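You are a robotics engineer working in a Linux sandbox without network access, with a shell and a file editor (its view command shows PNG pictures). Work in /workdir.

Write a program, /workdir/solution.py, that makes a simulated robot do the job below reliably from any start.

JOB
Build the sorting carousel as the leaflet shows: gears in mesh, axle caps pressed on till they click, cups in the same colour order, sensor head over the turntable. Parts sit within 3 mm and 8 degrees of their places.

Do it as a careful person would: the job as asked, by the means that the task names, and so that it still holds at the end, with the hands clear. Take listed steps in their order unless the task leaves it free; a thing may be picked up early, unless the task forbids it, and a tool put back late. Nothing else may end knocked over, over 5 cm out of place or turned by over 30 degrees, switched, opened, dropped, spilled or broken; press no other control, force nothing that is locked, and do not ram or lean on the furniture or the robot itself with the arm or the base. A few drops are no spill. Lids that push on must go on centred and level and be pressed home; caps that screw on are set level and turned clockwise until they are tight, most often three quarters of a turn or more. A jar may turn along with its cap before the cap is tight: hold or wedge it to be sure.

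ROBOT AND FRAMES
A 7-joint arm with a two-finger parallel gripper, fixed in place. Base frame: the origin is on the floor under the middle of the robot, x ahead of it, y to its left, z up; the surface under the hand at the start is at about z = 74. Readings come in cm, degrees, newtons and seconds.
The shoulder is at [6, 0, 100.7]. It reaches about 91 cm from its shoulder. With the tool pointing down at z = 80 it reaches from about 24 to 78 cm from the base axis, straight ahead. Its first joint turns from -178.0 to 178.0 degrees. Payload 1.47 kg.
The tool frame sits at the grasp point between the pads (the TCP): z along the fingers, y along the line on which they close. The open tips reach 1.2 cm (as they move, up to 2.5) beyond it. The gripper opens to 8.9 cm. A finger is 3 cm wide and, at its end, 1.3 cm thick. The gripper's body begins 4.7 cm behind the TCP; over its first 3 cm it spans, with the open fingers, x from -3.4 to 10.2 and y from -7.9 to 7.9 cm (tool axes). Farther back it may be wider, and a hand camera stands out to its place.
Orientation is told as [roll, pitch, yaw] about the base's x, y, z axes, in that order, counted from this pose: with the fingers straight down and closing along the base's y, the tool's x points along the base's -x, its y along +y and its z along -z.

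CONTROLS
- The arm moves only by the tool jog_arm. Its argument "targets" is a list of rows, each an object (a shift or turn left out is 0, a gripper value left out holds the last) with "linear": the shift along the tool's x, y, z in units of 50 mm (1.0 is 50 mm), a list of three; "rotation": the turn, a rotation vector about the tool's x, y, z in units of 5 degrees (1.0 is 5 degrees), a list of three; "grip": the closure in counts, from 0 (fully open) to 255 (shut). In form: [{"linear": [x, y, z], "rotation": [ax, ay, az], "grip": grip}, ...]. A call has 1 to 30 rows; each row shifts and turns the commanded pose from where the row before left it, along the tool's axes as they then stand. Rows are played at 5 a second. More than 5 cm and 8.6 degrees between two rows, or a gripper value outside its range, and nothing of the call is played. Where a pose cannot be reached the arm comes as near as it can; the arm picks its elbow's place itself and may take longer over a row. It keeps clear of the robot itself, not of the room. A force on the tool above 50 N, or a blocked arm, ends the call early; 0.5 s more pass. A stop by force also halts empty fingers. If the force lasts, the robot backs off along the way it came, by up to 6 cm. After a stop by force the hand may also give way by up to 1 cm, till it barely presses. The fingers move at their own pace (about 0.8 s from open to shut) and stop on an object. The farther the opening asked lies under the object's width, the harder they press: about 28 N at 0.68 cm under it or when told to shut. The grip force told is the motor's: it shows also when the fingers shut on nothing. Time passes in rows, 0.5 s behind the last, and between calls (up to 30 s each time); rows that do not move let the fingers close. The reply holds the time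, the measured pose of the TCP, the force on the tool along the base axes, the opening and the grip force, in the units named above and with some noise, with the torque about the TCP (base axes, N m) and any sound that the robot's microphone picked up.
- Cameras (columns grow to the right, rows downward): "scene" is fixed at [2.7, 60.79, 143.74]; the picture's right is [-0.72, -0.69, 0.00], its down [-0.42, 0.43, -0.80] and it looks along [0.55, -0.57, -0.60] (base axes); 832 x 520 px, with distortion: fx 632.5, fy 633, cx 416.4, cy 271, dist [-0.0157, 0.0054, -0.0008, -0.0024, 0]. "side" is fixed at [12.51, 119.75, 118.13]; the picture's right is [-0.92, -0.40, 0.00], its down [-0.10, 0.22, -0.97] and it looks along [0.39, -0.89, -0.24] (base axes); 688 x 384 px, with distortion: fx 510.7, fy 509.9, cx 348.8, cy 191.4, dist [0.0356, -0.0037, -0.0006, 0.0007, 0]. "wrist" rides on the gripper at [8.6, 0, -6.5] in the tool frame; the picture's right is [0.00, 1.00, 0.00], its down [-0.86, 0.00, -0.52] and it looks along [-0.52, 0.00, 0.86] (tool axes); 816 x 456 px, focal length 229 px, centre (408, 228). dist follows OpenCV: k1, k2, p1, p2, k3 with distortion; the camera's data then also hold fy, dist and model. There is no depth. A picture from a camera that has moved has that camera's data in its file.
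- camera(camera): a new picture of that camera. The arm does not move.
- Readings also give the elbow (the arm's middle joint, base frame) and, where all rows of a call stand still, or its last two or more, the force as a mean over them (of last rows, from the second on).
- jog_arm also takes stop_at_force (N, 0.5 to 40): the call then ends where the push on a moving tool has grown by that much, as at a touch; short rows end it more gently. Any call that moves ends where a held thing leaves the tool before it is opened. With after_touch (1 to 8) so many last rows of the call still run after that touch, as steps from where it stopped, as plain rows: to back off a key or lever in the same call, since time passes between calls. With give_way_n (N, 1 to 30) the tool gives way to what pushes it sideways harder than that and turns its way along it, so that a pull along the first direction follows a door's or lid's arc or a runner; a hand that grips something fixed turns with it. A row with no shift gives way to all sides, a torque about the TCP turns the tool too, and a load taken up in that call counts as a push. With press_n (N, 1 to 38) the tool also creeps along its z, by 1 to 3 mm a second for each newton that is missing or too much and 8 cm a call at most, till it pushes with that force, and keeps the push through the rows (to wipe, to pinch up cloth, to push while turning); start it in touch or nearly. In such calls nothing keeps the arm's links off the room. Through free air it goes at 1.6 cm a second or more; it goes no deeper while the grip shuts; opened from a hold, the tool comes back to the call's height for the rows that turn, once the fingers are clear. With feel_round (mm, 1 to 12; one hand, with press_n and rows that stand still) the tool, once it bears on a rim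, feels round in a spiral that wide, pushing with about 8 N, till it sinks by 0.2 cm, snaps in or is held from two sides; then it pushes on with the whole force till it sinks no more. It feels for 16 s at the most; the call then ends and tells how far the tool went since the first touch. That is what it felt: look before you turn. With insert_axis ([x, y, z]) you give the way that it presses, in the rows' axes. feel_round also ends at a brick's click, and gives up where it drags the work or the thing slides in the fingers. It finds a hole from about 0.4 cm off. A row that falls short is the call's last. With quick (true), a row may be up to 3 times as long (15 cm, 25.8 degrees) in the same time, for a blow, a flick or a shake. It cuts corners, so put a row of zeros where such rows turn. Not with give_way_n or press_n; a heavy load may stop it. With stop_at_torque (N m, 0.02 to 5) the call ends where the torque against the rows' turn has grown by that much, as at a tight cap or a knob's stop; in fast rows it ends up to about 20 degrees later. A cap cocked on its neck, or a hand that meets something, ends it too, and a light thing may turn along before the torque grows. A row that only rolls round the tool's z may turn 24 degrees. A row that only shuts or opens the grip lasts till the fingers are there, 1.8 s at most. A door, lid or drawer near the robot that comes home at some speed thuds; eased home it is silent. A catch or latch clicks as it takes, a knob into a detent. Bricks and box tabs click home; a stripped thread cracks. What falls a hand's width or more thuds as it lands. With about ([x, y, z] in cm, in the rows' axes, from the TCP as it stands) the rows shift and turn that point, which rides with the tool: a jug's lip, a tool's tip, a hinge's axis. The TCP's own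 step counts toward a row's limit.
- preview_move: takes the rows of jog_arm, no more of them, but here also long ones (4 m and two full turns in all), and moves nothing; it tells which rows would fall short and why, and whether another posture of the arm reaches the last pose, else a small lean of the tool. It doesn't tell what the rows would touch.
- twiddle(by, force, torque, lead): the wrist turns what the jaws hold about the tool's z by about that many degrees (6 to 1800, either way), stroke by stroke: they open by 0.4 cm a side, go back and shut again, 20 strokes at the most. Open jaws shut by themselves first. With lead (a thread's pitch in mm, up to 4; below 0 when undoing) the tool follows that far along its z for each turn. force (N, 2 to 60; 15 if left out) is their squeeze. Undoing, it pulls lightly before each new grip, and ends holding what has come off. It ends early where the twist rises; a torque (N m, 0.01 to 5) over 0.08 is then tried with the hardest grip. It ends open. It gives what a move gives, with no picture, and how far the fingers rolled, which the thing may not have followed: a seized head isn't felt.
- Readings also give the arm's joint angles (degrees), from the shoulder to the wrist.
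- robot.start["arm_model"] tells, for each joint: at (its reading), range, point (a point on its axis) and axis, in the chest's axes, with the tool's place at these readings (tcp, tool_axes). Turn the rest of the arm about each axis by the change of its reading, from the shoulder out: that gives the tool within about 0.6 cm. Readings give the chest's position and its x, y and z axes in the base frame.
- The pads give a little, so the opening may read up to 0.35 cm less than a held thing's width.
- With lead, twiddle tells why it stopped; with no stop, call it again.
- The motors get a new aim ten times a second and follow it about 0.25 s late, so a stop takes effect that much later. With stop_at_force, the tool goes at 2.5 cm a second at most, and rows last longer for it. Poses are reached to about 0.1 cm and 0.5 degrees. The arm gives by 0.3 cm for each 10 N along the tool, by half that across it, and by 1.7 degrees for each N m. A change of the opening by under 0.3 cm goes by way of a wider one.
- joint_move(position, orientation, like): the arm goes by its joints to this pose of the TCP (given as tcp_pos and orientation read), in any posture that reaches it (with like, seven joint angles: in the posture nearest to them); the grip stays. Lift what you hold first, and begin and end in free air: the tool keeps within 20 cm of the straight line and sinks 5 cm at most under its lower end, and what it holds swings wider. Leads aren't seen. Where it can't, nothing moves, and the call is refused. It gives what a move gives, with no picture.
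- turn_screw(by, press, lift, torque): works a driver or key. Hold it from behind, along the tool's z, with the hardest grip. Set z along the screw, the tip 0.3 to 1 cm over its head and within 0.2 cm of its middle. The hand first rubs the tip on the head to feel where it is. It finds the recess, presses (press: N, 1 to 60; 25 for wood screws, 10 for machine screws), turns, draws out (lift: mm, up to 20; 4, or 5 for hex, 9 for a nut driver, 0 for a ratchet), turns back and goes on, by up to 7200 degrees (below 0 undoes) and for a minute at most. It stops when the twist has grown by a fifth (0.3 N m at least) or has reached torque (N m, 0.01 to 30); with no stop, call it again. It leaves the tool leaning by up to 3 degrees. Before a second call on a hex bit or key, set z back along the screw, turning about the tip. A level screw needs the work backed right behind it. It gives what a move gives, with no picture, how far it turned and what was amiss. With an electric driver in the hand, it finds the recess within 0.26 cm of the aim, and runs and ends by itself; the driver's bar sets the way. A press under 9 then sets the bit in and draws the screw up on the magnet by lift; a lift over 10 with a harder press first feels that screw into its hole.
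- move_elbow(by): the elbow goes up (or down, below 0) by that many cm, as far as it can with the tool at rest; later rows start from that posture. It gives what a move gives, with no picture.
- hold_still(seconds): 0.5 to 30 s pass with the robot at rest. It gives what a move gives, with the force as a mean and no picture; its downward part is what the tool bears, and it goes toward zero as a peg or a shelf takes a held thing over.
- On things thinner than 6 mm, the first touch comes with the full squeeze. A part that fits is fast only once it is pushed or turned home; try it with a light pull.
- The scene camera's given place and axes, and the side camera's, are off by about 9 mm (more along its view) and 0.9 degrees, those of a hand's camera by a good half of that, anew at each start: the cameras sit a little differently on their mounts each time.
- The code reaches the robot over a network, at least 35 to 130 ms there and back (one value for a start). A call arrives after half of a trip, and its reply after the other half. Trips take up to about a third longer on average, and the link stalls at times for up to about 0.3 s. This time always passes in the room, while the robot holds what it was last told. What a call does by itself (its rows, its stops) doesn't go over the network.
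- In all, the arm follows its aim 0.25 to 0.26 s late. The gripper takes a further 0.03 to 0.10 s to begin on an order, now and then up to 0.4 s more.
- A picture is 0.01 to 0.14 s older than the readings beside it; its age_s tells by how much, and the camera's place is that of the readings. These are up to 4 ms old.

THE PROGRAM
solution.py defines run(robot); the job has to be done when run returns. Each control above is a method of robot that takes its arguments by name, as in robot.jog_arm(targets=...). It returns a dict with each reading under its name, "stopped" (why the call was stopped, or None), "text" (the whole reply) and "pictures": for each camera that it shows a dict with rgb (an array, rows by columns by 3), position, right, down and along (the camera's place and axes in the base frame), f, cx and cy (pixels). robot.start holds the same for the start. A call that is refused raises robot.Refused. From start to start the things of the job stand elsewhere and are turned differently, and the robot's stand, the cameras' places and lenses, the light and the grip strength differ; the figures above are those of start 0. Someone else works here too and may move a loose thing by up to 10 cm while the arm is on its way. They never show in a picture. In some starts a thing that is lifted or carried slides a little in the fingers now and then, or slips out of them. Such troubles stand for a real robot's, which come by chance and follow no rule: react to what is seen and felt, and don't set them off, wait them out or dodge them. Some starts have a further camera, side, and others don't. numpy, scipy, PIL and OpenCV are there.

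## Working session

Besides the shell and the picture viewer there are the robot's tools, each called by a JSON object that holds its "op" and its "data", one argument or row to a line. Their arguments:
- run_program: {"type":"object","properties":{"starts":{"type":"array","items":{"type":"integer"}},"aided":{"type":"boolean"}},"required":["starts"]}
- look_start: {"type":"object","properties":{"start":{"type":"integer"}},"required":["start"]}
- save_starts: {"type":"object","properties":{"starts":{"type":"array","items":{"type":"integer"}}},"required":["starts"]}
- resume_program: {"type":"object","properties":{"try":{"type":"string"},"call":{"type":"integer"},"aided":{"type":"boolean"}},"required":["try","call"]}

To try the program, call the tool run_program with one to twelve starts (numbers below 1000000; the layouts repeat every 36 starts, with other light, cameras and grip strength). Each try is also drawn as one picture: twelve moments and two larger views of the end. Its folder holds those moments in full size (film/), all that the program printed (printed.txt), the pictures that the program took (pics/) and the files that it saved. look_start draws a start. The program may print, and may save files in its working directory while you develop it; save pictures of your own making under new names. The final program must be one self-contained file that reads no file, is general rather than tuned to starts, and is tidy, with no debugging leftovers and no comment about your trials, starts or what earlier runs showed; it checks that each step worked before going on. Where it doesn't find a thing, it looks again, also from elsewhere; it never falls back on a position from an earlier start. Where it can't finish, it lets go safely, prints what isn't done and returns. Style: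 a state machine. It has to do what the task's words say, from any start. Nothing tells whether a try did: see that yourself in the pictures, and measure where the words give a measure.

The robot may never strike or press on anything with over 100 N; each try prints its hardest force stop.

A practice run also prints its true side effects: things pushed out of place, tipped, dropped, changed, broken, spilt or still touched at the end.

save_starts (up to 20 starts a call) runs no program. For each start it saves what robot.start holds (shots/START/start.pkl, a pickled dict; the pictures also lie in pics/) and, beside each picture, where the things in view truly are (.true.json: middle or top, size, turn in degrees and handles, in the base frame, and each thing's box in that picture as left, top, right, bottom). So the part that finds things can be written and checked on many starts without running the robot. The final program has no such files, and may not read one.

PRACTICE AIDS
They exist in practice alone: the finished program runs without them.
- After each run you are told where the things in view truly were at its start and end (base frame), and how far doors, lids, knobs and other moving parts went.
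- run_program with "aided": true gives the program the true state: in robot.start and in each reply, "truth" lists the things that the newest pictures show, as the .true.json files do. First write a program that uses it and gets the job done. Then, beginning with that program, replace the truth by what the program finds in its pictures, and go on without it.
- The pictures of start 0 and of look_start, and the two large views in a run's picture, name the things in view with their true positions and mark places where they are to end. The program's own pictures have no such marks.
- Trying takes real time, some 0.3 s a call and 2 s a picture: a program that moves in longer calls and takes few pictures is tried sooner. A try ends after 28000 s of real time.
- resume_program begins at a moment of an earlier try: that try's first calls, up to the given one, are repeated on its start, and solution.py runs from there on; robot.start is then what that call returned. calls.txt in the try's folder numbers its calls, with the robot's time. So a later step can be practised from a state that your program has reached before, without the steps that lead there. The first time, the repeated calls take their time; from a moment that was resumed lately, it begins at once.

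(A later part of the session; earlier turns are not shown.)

```bash
cd /workdir && cat src/70_job.py
```

```text
# ---------------------------------------------------------------- the job, as a state machine

SURVEY = ((0, -24, 20), (-28, -22, 20), (-28, -2, 30), (0, -4, 30), (30, -2, 30), (30, -22, 20))
TROUBLES_PER_STEP = 16


class Builder:
    """Each state is a method that does one thing, checks it and returns the next state.

    find_plate > calibrate > survey, then for each step of the leaflet
    next_step > inspect > choose > approach > pick > carry > insert > (snap, align) > release > check,
    and at last finish. Trouble leads to recover > (put_down) > search > scan > examine, from there by
    rescue > pick > put_down > search if the part has fallen over, and after too many tries to give_up.
    """

    def __init__(self, robot):
        self.arm = Arm(robot)
        self.guess = self.world = None
        self.step = self.part = self.grasp = self.seat = None
        self.drop, self.troubles, self.looks, self.aside = 0.0, 0, 0, False
        self.failed, self.lookouts, self.suspects, self.examined, self.reviewed = [], [], [], [], []

    # ------------------------------------------------------------ getting about

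    def holding(self):
        return bool(self.grasp) and self.arm.grip == 255 and abs(self.arm.opening + 0.1 - self.grasp.width) < 0.5

    def expect_holding(self):
        if not self.holding():
            raise Trouble('the part has left the fingers')

    def lowest(self, tool):
        """The height of the lowest point of the hand and of what it holds."""
        points = hand_corners(min(self.arm.opening, 2.0))
        if self.holding():
            points = np.vstack([points, self.grasp.tool.inverse()(self.step.kind.shape.corners)])
        return tool(points)[:, 2].min()

    def aloft(self, tool):
        """This tool pose, raised if need be to pass over everything."""
        return tool.raised(max(0, self.world.ceiling - self.lowest(tool)))

    def regain_posture(self):
        """Takes a contorted arm high over the table's near edge, and unwinds it there."""
        arm, home = self.arm, self.world.plate((0, self.world.near_edge + 8, 30))
        arm.play(glide(arm.aim, Pose(arm.aim.R, np.r_[arm.aim.t[:2], home[2]]), 3))
        arm.play(glide(arm.aim, reaching(home, 0, 0), 3))
        with contextlib.suppress(arm.robot.Refused):
            arm.unwind(home)

    def travel(self, goal):
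        """Goes up, across and down. If it lacks room on the way, the hand turns nearer to the plate, or else creeps."""
        arm = self.arm
        if arm.contorted and not self.holding():
            self.regain_posture()
        start, end = self.aloft(arm.aim), self.aloft(goal)
        walls = self.world.surroundings()

        def room(poses):
            return min(clearance(pose, WIDEST / 2, walls) for pose in poses)

        across = glide(start, end)
        if room(across) < min(2.5, room([start, end]) - 0.3):
            middle = self.world.plate((0, -5, 0))
            vias = [pointing(np.r_[middle[:2], pose.t[2]], pose.R[:, 2], twist_of(pose)) for pose in (start, end)]
            across = max(across, glide(start, vias[0]) + glide(*vias) + glide(vias[1], end), key=room)
        up = glide(arm.aim, start) if start.t[2] > arm.aim.t[2] + 0.05 else []
        down = glide(end, goal) if end.t[2] > goal.t[2] + 0.05 else []
        way = up + [self.aloft(pose) for pose in across] + down
        tight = (room(way) < min(0.5, room(way[:1]) - 0.3)
                 or down and clearance(goal, arm.asked_opening, self.world.obstacles()) < 0.3)
        arm.follow(way, **({'stop_at_force': 10} if tight else {}))

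    def let_go(self):
        """Opens the fingers a little, rises straight up and opens them wide."""
        arm = self.arm
        if self.grasp and arm.grip == 255:
            arm.set_opening(self.grasp.width + RELEASE_ROOM)
        arm.move(self.aloft(arm.aim), 2.5)
        arm.set_opening(WIDEST)

    def lookout(self, place, twist=0, back=5):
        """A tool pose low over a place, which leans or rises as far as the reach and the room make it.

        The farther it stands back, the more squarely the camera looks down.
        """
        planner, options = Planner(self.world), []
        for lean, rise in itertools.product((0, 15, 30, 45), (0, 6, 14)):
            tool = back_off(reaching(place, lean, twist), max(7, self.world.ceiling - place[2]) + rise)
            tool = self.aloft(tool.moved(-back * tool.R[:, 0]))
            options.append((planner.cost(tool, WIDEST) + lean / 20 + rise / 4, tool))
        return min(options, key=first)[1]

    def look_from(self, tool):
        self.arm.ask_opening(WIDEST)
        self.travel(tool)
        return self.arm.look()

    def kinds_left(self):
        return list({step.kind: None for step in STEPS if step.name not in self.world.built})

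    def candidates(self):
        return [part for part in self.world.loose if part.kind is self.step.kind]

    # ------------------------------------------------------------ getting to know the place

    def find_plate(self):
        """Looks for the plate in the first picture, and failing that from other places."""
        arm = self.arm
        self.guess = None if self.troubles else find_plate(arm.view_of(arm.robot.start['pictures']['wrist']))
        arm.unwind(arm.pose.t)
        for direction in (0, 35, -35, 70, -70):
            if not self.guess:
                arm.move(viewpoint(SHOULDER + 45 * toward(direction + 7 * self.troubles), 35, height=30))
                self.guess = find_plate(arm.look())
        if not self.guess:
            raise Trouble('the plate is not to be found')
        return self.calibrate

    def calibrate(self):
        """Measures the plate, and how the camera sits on the hand, from five sides."""
        arm, views = self.arm, []
        place = self.guess.t - (3 + self.troubles) * toward(heading(self.guess.t - SHOULDER))
        for lean, twist, height in ((30, 0, 17), (0, 130, 15), (10, 60, 19), (10, -60, 19), (0, -130, 15)):
            arm.move(viewpoint(place, lean, twist, height))
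            views.append(arm.look())
        fit, mount = self.calibration = calibrate(views, self.guess)
        if fit.match < 0.6:
            raise Trouble('the pictures of the plate do not agree')
        arm.mount = mount
        self.world = World(fit.pose, table_colour_around(views, fit.pose))
        for view in views:
            self.world.note(view, (), np.inf)
        return self.survey

    def survey(self):
        """Looks over the whole table."""
        for x, y, lean in SURVEY:
            self.arm.move(viewpoint(self.world.plate((x, y, 0)), lean))
            self.world.note(self.arm.look(), self.kinds_left(), np.inf)
        return self.next_step

    # ------------------------------------------------------------ one part

    def next_step(self):
        self.step = next((step for step in STEPS if step.name not in self.world.built), None)
        self.part, self.grasp, self.troubles, self.failed = None, None, 0, []
        return self.inspect if self.step else self.finish

    def inspect(self):
        """Measures the turn of the parts that the next one has to engage."""
        world, unseen = self.world, list(self.step.mates)
        self.turn_fits = []
        for twist in (0, 70, -70):
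            view = unseen and self.look_from(self.lookout(world.built[unseen[0]].middle, twist))
            for name in tuple(unseen):
                mate = world.built[name]
                fit = fit_turn(view, mate, world.assembly(but=mate))
                self.turn_fits.append((fit.match, wrap(fit.pose.yaw - mate.pose.yaw, min(mate.kind.period, 90))))
                if fit.match > 0.4:
                    world.turn_built(name, wrap(fit.pose.yaw - mate.pose.yaw, mate.kind.period))
                    unseen.remove(name)
        if unseen:
            raise Trouble(f'the {unseen[0]} is not to be seen in its place')
        return self.choose

    def choose(self):
        """Chooses a part that was seen clearly. Those next to the plate go first, while there is room."""
        if not self.candidates():
            return self.search
        self.part = max(self.candidates(),
                        key=lambda part: min(part.sureness, 0.75) - self.world.off_plate(part.middle) / 200)
        self.looks, self.aside = 0, False
        return self.approach

    def plan_pick(self):
        """Chooses the grasp, with a view to the part's seat or to setting the part aside. Gives the tool's pose.

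        A part is set aside first if it has fallen over, or if no one grasp both takes it and seats it.
        """
        planner, step, kind = Planner(self.world, self.part), self.step, self.step.kind
        seats, plans = step.seats(self.world), []
        if not self.aside:
            plans.append(planner.picking(self.part, grasps(kind), lambda grasp: planner.placing(step, seats, grasp)[0],
                                         self.arm.aim, self.failed))
        if self.aside or plans[0][0] > Planner.HOPELESS:
            plans.append(planner.picking(self.part, [*grasps(kind), *waist_grasps(kind)],
                                         lambda grasp: setting(kind, grasp)[0] + Planner.HOPELESS * (not self.aside),
                                         self.arm.aim, self.failed))
            self.aside = min(plans, key=first) is plans[-1]
        self.cost, self.part.pose, self.grasp = min(plans, key=first)
        if self.cost > 7 * Planner.HOPELESS:
            raise Trouble('the part is out of reach')
        return self.part.pose @ self.grasp.tool

    def over(self, tool):
        """The pose from which to look at a part, and to go down to it."""
        return back_off(tool, max(4, TABLE + 5.2 - tool(hand_corners(2.0))[:, 2].min()))

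    def approach(self):
        """Goes over the part and measures it closely."""
        arm, world = self.arm, self.world
        arm.tidy_elbow()
        tool = self.plan_pick()
        arm.ask_opening(self.grasp.width + PICK_ROOM)
        self.travel(self.over(tool))
        view = arm.look()
        masks = world.note(view, self.kinds_left())
        part = min(self.candidates(), default=None, key=lambda part: length(part.middle - self.part.middle))
        if not part or length(part.middle - self.part.middle) > 3:
            return self.choose
        fit = fit_resting(view, part.kind, part.pose, world.assembly())
        self.part, part.pose, part.sureness = part, fit.pose, judge(view, masks, part.kind, fit)
        if part.sureness < 0.42:
            world.loose.remove(part)
            self.failed.append(tool)
            raise Trouble('the part is not clear to see')
        over, self.looks = self.over(self.plan_pick()), self.looks + 1
        elsewhere = length(over.t - arm.aim.t) > 1.5 or length(turn_between(over.R, arm.aim.R)) > 25
        if elsewhere and self.looks < 3:
            return self.approach
        if elsewhere:
            self.travel(over)
        return self.pick

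    def pick(self):
        """Goes down gently, shuts the fingers and checks the width of what they hold."""
        arm, part = self.arm, self.part
        tool = part.pose @ self.grasp.tool
        self.failed.append(tool)
        arm.ask_opening(self.grasp.width + PICK_ROOM)
        arm.move(above(tool, 3.9), 1.5)
        if not arm.creep(tool, 8, 0.5):
            raise Trouble('the fingers met something')
        arm.settle(tool, 0.1)
        arm.set_opening(0)
        if abs(arm.opening + 0.15 - self.grasp.width) > 0.35:
            raise Trouble('nothing of the right width is between the fingers')
        self.failed.pop()
        self.grasp.tool = part.pose.inverse() @ tool.moved((arm.pose.t - tool.t) @ tool.R * (1, 0, 1) @ tool.R.T)
        self.world.take(part)
        self.looks = 0
        return self.put_down if self.aside else self.carry

    def carry(self):
        """Takes the part over its seat, and looks whether it has slid in the fingers.

        The mast, seen nearly end on, is left to be felt into its socket.
        """
        arm, step, grasp = self.arm, self.step, self.grasp
        self.cost, self.seat, self.drop = Planner(self.world).placing(step, step.seats(self.world), grasp)
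        if self.looks and self.cost > Planner.HOPELESS:
            raise Trouble('the part has slid too far in the fingers')
        self.travel(self.aloft(self.seat @ grasp.tool))
        self.expect_holding()
        if step.kind.name == 'mast':
            return self.insert
        view = arm.look()
        still, slid = self.in_hand = fit_held(view, step.kind, grasp.tool.inverse(), arm.opening)
        before, now = view.tool @ grasp.tool.inverse(), slid.pose
        shift = now(step.kind.shape.middle) - before(step.kind.shape.middle)
        across, swing = length(np.cross(shift, unit(now.t - view.camera.t))), length(turn_between(before.R, now.R))
        if slid.match < max(still.match + 0.12, 0.45) or across < 0.15 and swing < 4 or self.looks == 3:
            return self.insert
        grasp.tool = now.inverse() @ view.tool
        self.looks += 1
        return self.carry

    def gap(self):
        """How far the held part is above its seat."""
        return (self.arm.pose @ self.grasp.tool.inverse()).t[2] - self.seat.t[2]

    def insert(self):
        """Lowers the part gently onto its seat, and feels for the way where it catches."""
        arm, step = self.arm, self.step
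        tool = self.seat @ self.grasp.tool
        home = self.drop + (0.35 if step.kind.name == 'cap' else 0.2)
        arm.move(tool.raised(step.entry + 0.45), 1.5)
        arm.settle(tool.raised(step.entry + 0.45))
        for force in (7, 11):
            if self.gap() > home and self.holding():
                arm.creep(arm.aim.raised(self.drop - 0.2 - self.gap()), force)
        for _ in range(3):
            if self.gap() > home + 0.2 and self.holding():
                arm.press(12, feel_round=4)
        self.expect_holding()
        if self.gap() > home + 0.2 or length((arm.pose.t - tool.t)[:2]) > 0.6 and 'turntable' not in step.mates:
            raise Trouble('the part does not go home')
        if step.kind.name == 'cap':
            return self.snap
        return self.align if 'turntable' in (step.name, *step.mates) else self.release

    def snap(self):
        """Presses a cap on, a little harder each time, till it is heard to snap."""
        arm = self.arm
        for _ in range(12):
            if 'snap' not in arm.heard and arm.force[2] < 28 and self.gap() > -0.4 and self.holding():
                arm.play([arm.aim.raised(-0.1 * k) for k in (1, 2, 2)])
        snapped = 'snap' in arm.heard
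        arm.ease()
        if not snapped:
            raise Trouble('the cap did not snap on')
        return self.release

    def align(self):
        """Turns the turntable, by its hub or by the cup just set in, to stand as in the leaflet."""
        arm, world = self.arm, self.world
        axle = world.built['large gear'].pose.t

        def off_square(pose):
            return wrap(world.plate.yaw - (pose.yaw if self.step.name == 'turntable' else heading(pose.t - axle) - 45), 90)

        angle = off_square(arm.pose @ self.grasp.tool.inverse())
        if abs(angle) > 2.5:
            arm.ease()
            arm.play([arm.aim.turned((0, 0, part), axle) for part in np.linspace(0, angle, 12)], stop_at_torque=0.5)
        angle = off_square(self.seat) - off_square(arm.pose @ self.grasp.tool.inverse())
        self.seat = self.seat.turned((0, 0, angle), axle)
        if 'turntable' in world.built:
            world.turn_built('turntable', angle)
        return self.release

    def release(self):
        self.world.built[self.step.name] = Part(self.step.kind, self.seat)
        self.let_go()
        return self.check

    def check(self):
        """Looks, if need be from several sides, whether the part sits on its seat."""
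        step, world = self.step, self.world
        placed = world.built[step.name]
        self.checked = []
        for twist in (None, 0, 70, -70):
            view = self.arm.look() if twist is None else self.look_from(self.lookout(placed.middle, twist))
            seated, *raised = [fit_seated(view, step, self.seat, height, world.assembly(but=placed))
                               for height in (0, 0.5, 1.0)]
            self.checked.append([seated, *raised])
            high = max(raised, key=lambda fit: fit.match)
            if high.match > max(seated.match + 0.25, 0.6) and high.pose.t[2] > self.seat.t[2] + 0.4:
                break
            if seated.match > 0.45 or step.kind.name == 'cap':
                placed.pose = self.seat @ standing(0, 0, 0, seated.numbers[5])
                return self.next_step
        del world.built[step.name]
        raise Trouble('the part is not to be seen on its seat')

    def finish(self):
        """Takes the hand well clear and looks once more at the cups and the sensor head, which no cap holds."""
        world = self.world
        view = self.look_from(viewpoint(world.plate((0, -12, 0)), 25, height=20))
        self.final = {}
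        for step in (step for step in STEPS if step.name.endswith(('cup', 'head'))):
            placed = world.built[step.name]
            fit = self.final[step.name] = fit_seated(view, step, placed.pose, 0, world.assembly(but=placed))
            if fit.match < 0.4 and step.name not in self.reviewed:
                self.reviewed.append(step.name)
                self.step, self.seat = step, placed.pose
                return self.check
        print('The carousel is built.')

    # ------------------------------------------------------------ when something goes wrong

    def advance(self, state):
        """Runs one state and returns the next."""
        try:
            return state()
        except (Trouble, self.arm.robot.Refused) as trouble:
            print(f'{self.step.name if self.step else "getting ready"}: {trouble}')
            self.trouble = trouble
            self.troubles += 1
            return self.recover if self.troubles < TROUBLES_PER_STEP else self.give_up

    def recover(self):
        """Frees the hand, and goes on from what is known."""
        if not self.world:
            return self.find_plate
        if self.holding():
            if self.arm.contorted:
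                self.regain_posture()
            return self.put_down
        self.let_go()
        if not self.step:
            return self.finish if self.world.built else self.survey
        if self.step.name in self.world.built:
            return self.check
        return self.inspect if not self.part and self.candidates() else self.search

    def put_down(self):
        """Sets the part on a free spot, to take it anew."""
        tool = Planner(self.world).parking(self.step.kind, self.grasp)
        self.travel(self.aloft(tool))
        self.expect_holding()
        self.arm.move(tool.raised(3), 2.5)
        self.arm.creep(tool.raised(-0.05), 4, 0.5)
        self.let_go()
        self.troubles += 1
        return self.search if self.troubles < TROUBLES_PER_STEP else self.give_up

    def search(self):
        """Lists where to look for the part: below the hand, where it last lay, and all over, each time a little differently."""
        world, twist = self.world, 35 * ((self.troubles + 1) % 3 - 1)
        places = [self.arm.pose.t]
        if self.part:
            world.take(self.part)
            places.append(self.part.middle)
        self.lookouts = [self.lookout(np.r_[place[:2], TABLE], twist) for place in places]
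        shift = 6 * toward(140 * self.troubles + 180)
        self.lookouts += [viewpoint(world.plate((x, y, 0) + shift), lean, twist, 15) for x, y, lean in SURVEY]
        self.grasp, self.suspects, self.examined = None, [], []
        return self.scan

    def scan(self):
        """Goes on looking till something is likely to be the part. What is less likely is examined at the end."""
        self.suspects = [(score, place) for score, place in self.suspects
                         if all(length(place - old) > 2 for old in self.examined) and len(self.examined) < 6]
        if any(score > 0.7 or not self.lookouts for score, _ in self.suspects):
            return self.examine
        if self.lookouts:
            self.suspects += self.world.suspects(self.look_from(self.lookouts.pop(0)), self.step.kind)
            return self.scan
        if self.candidates():
            return self.inspect
        raise Trouble('the part is not to be found')

    def examine(self):
        """Measures from three sides whether the part is at a suspected place, and how it lies there."""
        world, kind, (_, place) = self.world, self.step.kind, max(self.suspects, key=first)
        self.examined.append(place)
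        views = [self.look_from(self.lookout(place, twist, 0)) for twist in (-110, 0, 110)]
        part = self.examination = fit_fallen(views, [world.unexplained(view, kind) for view in views], kind, place, world.assembly())
        if part.sureness < 0.4:
            return self.scan
        seat = min(self.step.seats(world), key=lambda seat: length(turn_between(seat.R, part.pose.R)))
        if length(seat.t - part.pose.t) < 0.3 and length(turn_between(seat.R, part.pose.R)) < 20 and kind.name != 'cap':
            world.built[self.step.name] = Part(kind, seat)
            return self.next_step
        self.part = part
        self.aside = kind.askew(part.pose.R) > 10 or part.corners[:, 2].min() > TABLE + 0.4
        if self.aside:
            return self.rescue
        part.pose = kind.ready(part.middle, heading(part.pose.R[:, 2 if kind.name == 'mast' else 0]))
        world.loose.append(part)
        return self.inspect

    def rescue(self):
        """Goes over a part that has fallen over, or onto something, to take it to a free spot."""
        tool = self.plan_pick()
        self.arm.ask_opening(self.grasp.width + PICK_ROOM)
        self.travel(above(tool, 5))
        return self.pick

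    def give_up(self):
        """Sets down what is held, takes the hand clear and tells what is not done."""
        for action in (self.put_down,) * self.holding() + (self.let_go,) * bool(self.world):
            try:
                action()
            except (Trouble, self.arm.robot.Refused) as trouble:
                print(f'while giving up: {trouble}')
        built = self.world.built if self.world else ()
        print('Not done:', ', '.join(step.name for step in STEPS if step.name not in built) or 'the last look')


def run(robot):
    builder = Builder(robot)
    state = builder.find_plate
    while state:
        state = builder.advance(state)
```

```bash
cd /workdir && cat src/60_plan.py
```

```text
# ---------------------------------------------------------------- the leaflet's steps

GEAR_LEVEL = 2.4
SQUARE_LEVEL = 5.28
CAP_DEPTH = 0.9
TURNTABLE_FLOOR = 0.45
HEAD_DEPTH = 1.85


class Step:
    """A part to be put in its place.

    seats(world): the poses that are right for it; entry: how far above them it meets its guide;
    slack: how far above them it may be let go, to slide down its axle by itself;
    mates: the parts on whose turn the seats depend; play: how far it can shift on its seat;
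    droop: the angles by which it may hang down there under its own weight.
    """

    def __init__(self, name, kind, seats, entry, slack=0.0, mates=(), play=0.03, droop=(0,)):
        self.name, self.kind, self.seats, self.entry = name, KINDS[kind], seats, entry
        self.slack, self.mates, self.play, self.droop = slack, mates, play, droop


def on_plate(at, z, yaws):
    return lambda world: [world.plate @ standing(at[0], at[1], z, yaw) for yaw in yaws]


def in_mesh(name, driver):
    """The seats at which a gear's teeth stand in the gaps of its driver.

    The pinion's square is to stand square to the plate when the large gear's does.
    """
    def seats(world):
        line = heading(np.subtract(AXLES[name], AXLES[driver]))
        pitch = KINDS[name].pitch
        phase = (line + world.plate.yaw - world.built[driver].pose.yaw) / KINDS[driver].pitch
        yaws = line + 180 + (phase - 0.5 + np.arange(TEETH[name])) * pitch
        if name == 'pinion':
            yaws = yaws[abs(wrap(yaws - world.off_square('large gear') * TEETH['large gear'] / TEETH[name], 90)) < 7]
        return on_plate(AXLES[name], GEAR_LEVEL, yaws)(world)
    return seats


def on_square(gear, only_toward=None):
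    """The seats on a gear's square; only the one that points nearest to a plate direction, if given."""
    def seats(world):
        yaws = world.built[gear].pose.yaw - world.plate.yaw + np.arange(0, 360, 90)
        if only_toward is not None:
            yaws = [min(yaws, key=lambda yaw: abs(wrap(yaw - only_toward)))]
        return on_plate(AXLES[gear], SQUARE_LEVEL, yaws)(world)
    return seats


def on_turntable(number):
    def seats(world):
        turntable = world.built['turntable'].pose
        turntable = standing(*turntable.t, world.plate.yaw - world.off_square('turntable'))
        return [turntable @ standing(*SEATS[number], TURNTABLE_FLOOR, yaw) for yaw in ANY_YAW]
    return seats


def on_axle(name, kind, axle, z, seats, **more):
    return Step(name, kind, seats, AXLES[axle][2] - z, **more)


def bush_step(axle):
    return on_axle(f'bush for the {axle}', 'bush', axle, PLATE_TOP, on_plate(AXLES[axle], PLATE_TOP, ANY_YAW), slack=2.0)


def gear_step(name, *mates):
    seats = in_mesh(name, mates[0]) if mates else on_plate(AXLES[name], GEAR_LEVEL, range(0, 360, 90))
    return on_axle(name, name, name, GEAR_LEVEL, seats, slack=0.75, mates=mates)


def cap_step(axle):
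    z = AXLES[axle][2] - CAP_DEPTH
    return on_axle(f'cap for the {axle}', 'cap', axle, z, on_plate(AXLES[axle], z, ANY_YAW))


ANY_YAW = range(0, 360, 15)
STEPS = [
    *[bush_step(axle) for axle in AXLES],
    gear_step('large gear'), gear_step('medium gear', 'large gear'),
    gear_step('small gear', 'medium gear'), gear_step('pinion', 'small gear', 'large gear'),
    cap_step('medium gear'), cap_step('small gear'),
    on_axle('turntable', 'turntable', 'large gear', SQUARE_LEVEL, on_square('large gear'), mates=['large gear']),
    on_axle('crank', 'crank', 'pinion', SQUARE_LEVEL, on_square('pinion', only_toward=-90),
            mates=['pinion'], play=0.1, droop=(0, 5, 10, 15)),
    cap_step('large gear'), cap_step('pinion'),
    *[Step(f'{colour} cup', f'{colour} cup', on_turntable(k), 0.6, mates=['turntable'], play=0.12)
      for k, colour in enumerate(CUP_COLOURS)],
    Step('mast', 'mast', on_plate(SOCKET, PLATE_TOP, range(0, 360, 90)), SOCKET_TOP - PLATE_TOP),
    Step('sensor head', 'sensor head', on_plate(SOCKET, PLATE_TOP + MAST_LENGTH - HEAD_DEPTH, [0]), HEAD_DEPTH,
         play=0.15, droop=(0, 4)),
]


# ---------------------------------------------------------------- choosing a grasp

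PICK_ROOM, RELEASE_ROOM = 1.4, 0.7


class Grasp:
    """The tool's pose in a part's own frame, and the part's width between the fingers."""

    def __init__(self, tool, width, cost):
        self.tool, self.width, self.cost = tool, width, cost


def grasps(kind):
    """The ways to hold a part that lies ready. The mast is taken at a slant, so that the hand can stand it up.

    The pads' lower corners are behind the part's middle, by less the more the hand leans.
    """
    for side, width, at in kind.grips:
        if kind.name == 'mast':
            ways = [(lean, width / 2 - 0.2, higher, abs(lean + 45) / 50 + higher / 3)
                    for lean in (-30, -35, -45, -55) for higher in (0, 1.5, 2.3)]
        else:
            ways = [(0, 1.5 + off, 0, off ** 2) for off in (0, -0.65, 0.65, -0.95, 0.95)]
            ways += [(lean, 0.25 / np.tan(np.radians(lean)), 0, lean / 25 + (lean / 25) ** 2)
                     for lean in (10, 17, 24, 30, 36, 43)]
        for lean, behind, higher, cost in ways:
            R, corner = leaning(side, lean), np.array([*at, kind.hold + higher]) - behind * toward(side)
            yield Grasp(Pose(R, corner - R @ (-1.5, 0, tip_reach(width))), width, cost + width / 20)


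def waist_grasps(kind):
    """The ways to take a part that lies anyhow, from any direction and with any spot of the pads.

    It is taken across its waist, or, if it is round, also by its two ends.
    """
    pinches = [(Pose(turn((0, 0, side)), (*at, kind.waist)), width) for side, width, at in kind.girths if kind.waist]
    if not kind.period:
        pinches.append((Pose(turn((90, 0, 0)), kind.shape.middle), 2 * kind.shape.middle[2]))
    for (pinch, width), lean in itertools.product(pinches, range(0, 360, 12)):
        for off, depth in itertools.product((0, -0.5, 0.5, -0.9, 0.9), (0.3, 0.6, 1.1)):
            tool = pinch @ Pose(leaning(0, lean)) @ Pose(t=(-off, 0, depth - tip_reach(width)))
            yield Grasp(tool, width, off ** 2 + 0.3 / depth + width / 20)


def setting(kind, grasp):
    """The best (cost, lean, height of the tool) for setting a part on the table, the right way up or nearer to it."""
    hand, options = hand_corners(grasp.width), []
    for lean in (-26, -18, -10, 0, 10, 17, 24, 30, 36, 45, 52, 58):
        tool = Pose(leaning(0, lean))
        part = tool @ grasp.tool.inverse()
        foot = part(kind.shape.corners)[:, 2].min()
        lowest = min(foot, tool(hand)[:, 2].min() - 0.1)
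        options.append((kind.askew(part.R) / 15 + 2 * (foot - lowest), lean, -lowest))
    return min(options)


class Planner:
    """Weighs tool poses by reach and by the room around the hand. From HOPELESS on, a pose won't do."""

    HOPELESS = 10

    def __init__(self, world, but=None):
        self.world, self.known = world, {}
        self.obstacles, self.surroundings = world.obstacles(but), world.surroundings()

    def cost(self, tool, opening):
        key = (*tool.t.round(2), *tool.R.round(2).ravel(), opening)
            cost = max(strain(tool), strain(tool.raised(5)))
            if cost < 40:
                near = self.obstacles[length(self.obstacles - tool.t) < 15]
                cost += 3 * penalty(-clearance(tool, opening, near), -0.8, -0.15)
                cost += 0.5 * penalty(-clearance(tool, opening, self.surroundings), -4, -0.5)
            self.known[key] = cost

    def placing(self, step, seats, grasp):
        """The best (cost, seat, height above it to let go at) for a part in this grasp."""
        drops = [drop for drop in (0, 0.4, 0.75, 1.3, 2.0) if drop <= step.slack]
        best = (np.inf, None, 0)
        for drop in drops:
            for seat in seats if 1.5 * drop < best[0] else ():
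                cost = 1.5 * drop + self.cost(seat.raised(drop) @ grasp.tool, grasp.width + RELEASE_ROOM)
                if cost < best[0]:
                    best = (cost, seat, drop)
        return best

    def parking(self, kind, grasp):
        """The tool's pose for setting a part down on a free spot of the table."""
        _, lean, height = setting(kind, grasp)
        spots, room = self.world.free_spots()
        room -= length(kind.shape.corners - kind.shape.middle).max()
        middle, options = grasp.tool.inverse()(kind.shape.middle), []
        for k, twist in itertools.product(np.argsort(-room)[:60], (0, -30, 30, -60, 60)):
            R = leaning(heading(spots[k] - SHOULDER) + twist, lean)
            tool = Pose(R, spots[k] - R @ middle * (1, 1, 0) + height * UP)
            cost = self.cost(tool, grasp.width + RELEASE_ROOM) + 2 * penalty(-room[k], -7, -1) + abs(twist) / 100
            options.append((cost + self.world.off_plate(spots[k]) / 50, tool))
        return min(options, key=first)[1]

    def picking(self, part, ways, onward, now, failed):
        """The best (cost, pose of the part, grasp) of the ways to take a part, unlike the tool poses that failed.

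        onward(grasp) is the cost of what is to be done with the part.
        """
        options = []
        for pose, grasp in itertools.product(same_poses(part), ways):
            tool = pose @ grasp.tool
            slant = abs(tool.R[2, 1])
            if slant < 0.4 and tool.R[2, 2] < -0.48 and tool(hand_corners(grasp.width))[:, 2].min() > TABLE + 0.08:
                cost = grasp.cost + 5 * slant + abs(twist_of(tool) - twist_of(now)) / 400
                cost += 2 * sum(length(tool.t - old.t) < 2 and abs(tool.R[:, 1] @ old.R[:, 1]) > 0.85 for old in failed)
                options.append((cost, pose, grasp))
        best = (np.inf, part.pose, None)
        for cost, pose, grasp in sorted(options, key=first):
            tool, opening = pose @ grasp.tool, min(grasp.width + PICK_ROOM, WIDEST)
            if cost < best[0]:
                cost += self.cost(tool, opening)
            if cost < best[0]:
                cost += 0.3 * self.cost(back_off(tool, 5), opening) + onward(grasp)
            if cost < best[0] and abs(tool.R[2, 1]) > 0.05:
                cost += max(self.cost(above(tool, rise), opening) for rise in (2, 5))
            if cost < best[0]:
                best = (cost, pose, grasp)
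        return best


def same_poses(part):
    """The part's pose and, for one that is the same at both ends, its pose end for end."""
    if part.kind.name != 'mast':
        return [part.pose]
    return [part.pose, part.pose.turned((0, 0, 180), part.middle)]
```

```bash
cd /workdir && cat src/10_head.py src/20_kit.py
```

```text
"""Builds the sorting carousel of the leaflet, guided by the wrist camera.

Units are cm, degrees and newtons. A part's own frame has its origin in the middle of its
foot (on its bore, if it has one) and z up as the part stands in the finished carousel.
"""
import contextlib
import functools
import itertools

import cv2
import numpy as np
from scipy.spatial import ConvexHull, cKDTree
from scipy.spatial.transform import Rotation

UP = np.array([0.0, 0.0, 1.0])
TABLE = 74.0


# ---------------------------------------------------------------- geometry

class Pose:
    """A rigid placement: rotation matrix R and origin t."""

    def __init__(self, R=np.eye(3), t=(0, 0, 0)):
        self.R, self.t = np.asarray(R, float), np.asarray(t, float)

    def __call__(self, points):
        return np.asarray(points, float) @ self.R.T + self.t

    def __matmul__(self, other):
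        return Pose(self.R @ other.R, self(other.t))

    def inverse(self):
        return Pose(self.R.T, -self.R.T @ self.t)

    def moved(self, by):
        return Pose(self.R, self.t + by)

    def raised(self, by):
        return self.moved(UP * by)

    def turned(self, rotation, about):
        """This pose after a turn (rotation vector, degrees) about a point."""
        R = turn(rotation)
        return Pose(R @ self.R, R @ (self.t - about) + about)

    @property
    def yaw(self):
        return heading(self.R[:, 0])


def turn(vector):
    return cv2.Rodrigues(np.radians(np.asarray(vector, float)))[0]


def turn_between(a, b):
    """The rotation vector (degrees, outer axes) that takes rotation a to rotation b."""
    return Rotation.from_matrix(b @ a.T).as_rotvec(degrees=True)


def standing(x, y, z, yaw=0.0):
    return Pose(turn((0, 0, yaw)), (x, y, z))


def heading(v):
    return float(np.degrees(np.arctan2(v[1], v[0])))


def toward(angle):
    return np.array([np.cos(np.radians(angle)), np.sin(np.radians(angle)), 0.0])


def wrap(angle, period=360.0):
    return (angle + period / 2) % period - period / 2


def first(items):
    return items[0]


def length(v):
    return np.sqrt(np.einsum('...i,...i', v, v))


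def unit(v):
    return v / np.maximum(length(v), 1e-9)[..., None]


def circle(radius, at=(0, 0), count=32):
    a = np.arange(count) * 2 * np.pi / count
    return np.c_[np.cos(a), np.sin(a)] * radius + at


def rectangle(dx, dy, at=(0, 0), corner=0.0):
    """Counter-clockwise outline of a rectangle, with rounded corners if asked."""
    points = []
    for k, sign in enumerate([(1, 1), (-1, 1), (-1, -1), (1, -1)]):
        a = np.radians(90 * k + np.linspace(0, 90, 5 if corner else 1))
        points.append(np.multiply(sign, (dx / 2 - corner, dy / 2 - corner))
                      + corner * np.c_[np.cos(a), np.sin(a)])
    return np.vstack(points) + at


def level(outline, z):
    return np.c_[outline, np.full(len(outline), z)]


def underside(outline):
    return level(outline[::-1], 0)


def prism(outline, low, high, bevel=0.0):
    """The corners of an upright prism whose top edge may be bevelled."""
    if not bevel:
        return np.vstack([level(outline, low), level(outline, high)])
    middle, half = outline.mean(0), np.ptp(outline, axis=0) / 2
    top = middle + (outline - middle) * (half - bevel) / half
    return np.vstack([prism(outline, low, high - bevel), level(top, high)])


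def box(x, y, z):
    return np.array(list(itertools.product(x, y, z)), float)


def along_loop(loop, spacing):
    """Evenly spaced points on a closed polyline, and its direction at each."""
    steps = np.roll(loop, -1, 0) - loop
    ends = np.cumsum(length(steps))
    count = max(8, int(ends[-1] / spacing))
    s = (np.arange(count) + 0.5) * ends[-1] / count
    i = np.searchsorted(ends, s)
    directions = unit(steps[i])
    return loop[i] + steps[i] - directions * (ends[i] - s)[:, None], directions


class Solid:
    """A convex body."""

    def __init__(self, corners):
        self.corners = np.asarray(corners, float)
        self.planes = np.unique(ConvexHull(self.corners).equations.round(5), axis=0)

    def hides(self, points, eye, grow=-0.03):
        """Which points lie behind this body as seen from the eye."""
        normals, offsets = self.planes[:, :3], self.planes[:, 3:] - grow
        start = normals @ points.T + offsets
        change = normals @ eye[:, None] + offsets - start
        with np.errstate(divide='ignore', invalid='ignore'):
            cross = -start / change
        enter = np.where(change < 0, cross, 0).max(0)
        leave = np.where(change >= 0, cross, 1).min(0)
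        return np.maximum(enter, 0) < np.minimum(leave, 1)

    def outline(self, eye, spacing):
        """Points on the silhouette, the direction along it and a direction out of the body."""
        middle = self.corners.mean(0)
        ahead = unit(middle - eye)
        rays = self.corners - eye
        flat = np.delete(rays / (rays @ ahead)[:, None], np.argmax(abs(ahead)), axis=1)
        loop = self.corners[cv2.convexHull(flat.astype(np.float32), returnPoints=False)[:, 0]]
        points, directions = along_loop(loop, spacing)
        return points, directions, unit(points - middle)


class Rim:
    """The edge round a flat face; the loop runs counter-clockwise as seen from outside."""

    def __init__(self, loop, shade, spacing):
        self.points, self.directions = along_loop(loop, min(spacing, np.ptp(loop, axis=0).max() / 10))
        self.normal, self.shade = unit(np.cross(loop, np.roll(loop, -1, 0)).sum(0)), shade
        self.outward = np.cross(self.directions, self.normal)


class Shape:
    """What a thing looks like.

    bodies: (corners, shade) of convex bodies whose silhouettes show;
    rims: (loop, shade) of faces whose edges show when the face is seen squarely enough (facing);
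    cores: further bodies, which only hide what is behind them;
    fringes: bodies that only count toward the silhouette, such as a ring of teeth.
    A shade is 1 where the inside of an edge is the brighter side, -1 where it is the darker
    side and 0 where either may be.
    """

    def __init__(self, bodies, rims=(), cores=(), spacing=0.1, facing=0.1, fringes=()):
        self.bodies = [(Solid(corners), shade) for corners, shade in bodies]
        self.solids = [solid for solid, _ in self.bodies] + [Solid(corners) for corners in cores]
        self.hulls = [solid.corners for solid in self.solids] + list(fringes)
        self.rims = [Rim(loop, shade, spacing) for loop, shade in rims]
        self.spacing, self.facing = spacing, facing
        self.corners = np.vstack([solid.corners for solid in self.solids] + [rim.points for rim in self.rims])
        self.middle = (self.corners.min(0) + self.corners.max(0)).round(2) / 2

    def edges(self, eye):
        """Points, directions, outward directions and shades of the edges seen from the eye."""
        found = [(*solid.outline(eye, self.spacing), shade, np.zeros(3)) for solid, shade in self.bodies]
        found += [(rim.points, rim.directions, rim.outward, rim.shade, rim.normal) for rim in self.rims
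                  if rim.normal @ unit(eye - rim.points[0]) > self.facing]
        if not found:
            return *np.zeros((3, 0, 3)), np.zeros(0)
        points, directions, outward = (np.vstack([edge[k] for edge in found]) for k in range(3))
        shades = np.concatenate([np.full(len(edge[0]), edge[3]) for edge in found])
        seen = ~self.hides(np.vstack([edge[0] + 0.15 * edge[4] for edge in found]), eye)
        return points[seen], directions[seen], outward[seen], shades[seen]

    def hides(self, points, eye, grow=-0.03):
        return np.any([solid.hides(points, eye, grow) for solid in self.solids], axis=0)


# ---------------------------------------------------------------- the kit

MODULE = 0.25
BORE = 0.42
PLATE_SIZE = (28.22, 14.94)
PLATE_TOP = 1.0
# Plate frame: x from the mast's socket toward the crank, y away from the lettering.
AXLES = {'large gear': (-3.53, 0.0, 9.3), 'medium gear': (2.67, -2.03, 4.4),
         'small gear': (6.02, 1.0, 4.4), 'pinion': (9.34, -0.78, 7.39)}
SOCKET = (-12.13, 0.0)
SOCKET_TOP = 3.0
MAST_LENGTH = 10.2
TEETH = {'large gear': 32, 'medium gear': 20, 'small gear': 16, 'pinion': 14}
SEATS = [4.3 * toward(45 + 90 * k)[:2] for k in range(4)]


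def gear_outline(teeth):
    pitch = MODULE * teeth / 2
    flank = np.array([(pitch - 0.31, 0.15), (pitch, 0.13), (pitch + 0.18, 0.05)])
    tooth = level(np.vstack([flank * (1, -1), flank[::-1]]), 0)
    return np.vstack([standing(0, 0, 0, 360 * k / teeth)(tooth)[:, :2] for k in range(teeth)])


def gear_shape(teeth, hub):
    disc, fringe = (prism(circle(MODULE * teeth / 2 + more), 0, 1) for more in (-0.31, 0.05))
    bodies = [(SQUARE_BLOCK, 0), (prism(circle(1.25), 1, 2.8), 0)] if hub else []
    rims = [(level(gear_outline(teeth), 1), 0), (level(circle(BORE), 3.8 if hub else 1), -1),
            (underside(gear_outline(teeth)), 0), (underside(circle(BORE)), -1)]
    return Shape(bodies, rims, [disc], 0.08, fringes=[fringe])


def cap_corners():
    profile = [(0.88, 0), (0.88, 1.33), (0.76, 1.46), (0.5, 1.54), (0.1, 1.58)]
    return np.vstack([level(circle(r), z) for r, z in profile])


def plate_shape():
    screws = list(itertools.product((-12.99, 12.99), (-6.4, 6.4)))
    rims = [(level(rectangle(side, side, SOCKET), SOCKET_TOP), shade) for side, shade in ((2.56, 1), (1.45, -1))]
    rims += [(level(circle(r, at), PLATE_TOP + 0.3), shade) for at in screws for r, shade in ((0.41, 1), (0.2, -1))]
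    cores = [prism(rectangle(2.56, 2.56, SOCKET), PLATE_TOP, SOCKET_TOP)]
    cores += [prism(circle(0.4, (x, y), 12), PLATE_TOP, top, 0.1) for x, y, top in AXLES.values()]
    return Shape([(SLAB, -1)], rims, cores, 0.25)


def cup_shape():
    wall = circle(1.97, count=48)
    return Shape([(prism(wall, 0, 2.38, 0.04), 0)], [(level(circle(1.76, count=48), 2.38), -1), (underside(wall), 0)])


class Kind:
    """A kind of part.

    period: the turn after which it looks the same (0: round); pitch: that of its teeth;
    hold: how far above its foot the fingertips belong;
    grips: (direction of the camera, width, place between the fingers) in its own frame;
    waist: the height of its widest section, where it is taken when it has fallen over;
    rests: the tilts at which it lies ready on the table.
    """

    def __init__(self, name, shape, colour, period, hold, grips, waist, rests=(0,)):
        self.name, self.shape, self.colour, self.period = name, shape, colour, period
        self.hold, self.grips, self.waist, self.rests = hold, grips, waist, rests
        self.pitch = 360 / TEETH[name] if name in TEETH else None
        self.girths = all_round(MODULE * TEETH[name] + 0.4, self.pitch, self.pitch / 2) if self.pitch else grips

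    def ready(self, place, yaw=0.0):
        """The pose of the part as it lies ready on the table, with its middle over a place."""
        R = turn((0, 0, yaw)) @ turn((0, self.rests[0], 0))
        return Pose(R, (*(place - R @ self.shape.middle)[:2], TABLE - (self.shape.corners @ R[2]).min()))

    def askew(self, R):
        """The angle by which this attitude is off the way the part lies ready."""
        tilt = np.degrees(np.arccos(np.clip(R[2, 2], -1, 1)))
        return min(abs(tilt - rest) for rest in self.rests)


def all_round(width, step=15.0, start=0.0):
    return [(angle, width, (0, 0)) for angle in np.arange(start, 360, step)]


def across_and_along(width, span, across_at, along_at):
    return ([(angle, width, (across_at, 0)) for angle in (0, 180)]
            + [(angle, span, (along_at, 0)) for angle in (90, 270)])


SQUARE_BLOCK = prism(rectangle(1.6, 1.6), 2.8, 3.8, 0.1)
SQUARE = Shape([(SQUARE_BLOCK, 0)], [(level(rectangle(side, side), z), 0) for side, z in ((1.6, 3.7), (1.4, 3.8))],
               spacing=0.05)
SLAB = prism(rectangle(*PLATE_SIZE, corner=0.76), 0, PLATE_TOP, 0.05)
PLATE, PLATE_OUTLINE = plate_shape(), Shape([(SLAB, -1)], spacing=0.5)
BUSH = Shape([(prism(circle(0.885), 0, 1.38), 0)], [(level(circle(0.43), 1.28), 0)], spacing=0.06)
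CAP = Shape([(cap_corners(), -1)], [(underside(circle(0.47)), -1)], spacing=0.06, facing=0.2)
TURNTABLE = Shape([(prism(circle(6.69, count=64), 0, 0.45), 0)],
                  [(level(circle(1.39), 3), 1), (level(circle(BORE), 3), -1)]
                  + [(level(circle(r, at), 1.05), shade) for at in SEATS for r, shade in ((2.05, -1), (2.34, 1))],
                  [prism(circle(1.39), 0.45, 3)], 0.2)
CRANK = Shape([(prism(rectangle(5.08, 2.59, (1.24, 0), 0.64), 0, 1, 0.05), 0),
               (prism(circle(0.75, (2.79, 0)), 1, 3.58, 0.2), 0)], [(level(rectangle(1.66, 1.66), 1), 0)])
MAST_FACE = np.array([(0.7, -0.68, 0.08), (0.7, 0.68, 0.08), (0.7, 0.68, 10.12), (0.7, -0.68, 10.12)])
MAST = Shape([], [(standing(0, 0, 0, yaw)(MAST_FACE), 0) for yaw in range(0, 360, 90)],
             [prism(rectangle(1.4, 1.4), 0, MAST_LENGTH)], facing=0.55)
HEAD = Shape([(prism(rectangle(6.78, 2.38, (2.2, 0), 0.1), 0, 2.4, 0.08), 0)],
             [(level(circle(0.815, (4.29, 0)), 2.42), -1), (underside(rectangle(1.42, 1.42)), -1)])
CUP_COLOURS = {'red': 'red', 'green': 'green', 'blue': 'blue', 'yellow': 'gold'}
KINDS = {kind.name: kind for kind in [
    Kind('bush', BUSH, 'gold', 0, 0.2, all_round(1.77), 0.69, (0, 180)),
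    Kind('cap', CAP, 'dark', 0, 0.25, all_round(1.76), 0.7),
    Kind('large gear', gear_shape(TEETH['large gear'], True), 'green', 90, 1.3, all_round(2.5), 0.5),
    Kind('medium gear', gear_shape(TEETH['medium gear'], False), 'orange', 18, 0.12, all_round(5.45, 18, 9), 0.5, (0, 180)),
    Kind('small gear', gear_shape(TEETH['small gear'], False), 'purple', 22.5, 0.12, all_round(4.43, 22.5, 11.25), 0.5, (0, 180)),
    Kind('pinion', gear_shape(TEETH['pinion'], True), 'pale', 180, 1.3, all_round(2.5), 0.5),
    Kind('turntable', TURNTABLE, 'pale', 90, 1.4, all_round(2.78), None),
    Kind('crank', CRANK, 'dark', 360, 0.15, across_and_along(2.59, 5.08, 0.5, 1.24), 0.5),
    Kind('mast', MAST, 'pale', 90, 6.0, all_round(1.4, 90), 5.1, (90,)),
    Kind('sensor head', HEAD, 'teal', 360, 0.7, across_and_along(2.38, 6.78, 0.8, 2.2), 1.2),
    *[Kind(f'{name} cup', cup_shape(), colour, 0, 1.0, all_round(3.95), 1.19) for name, colour in CUP_COLOURS.items()],
]}
```

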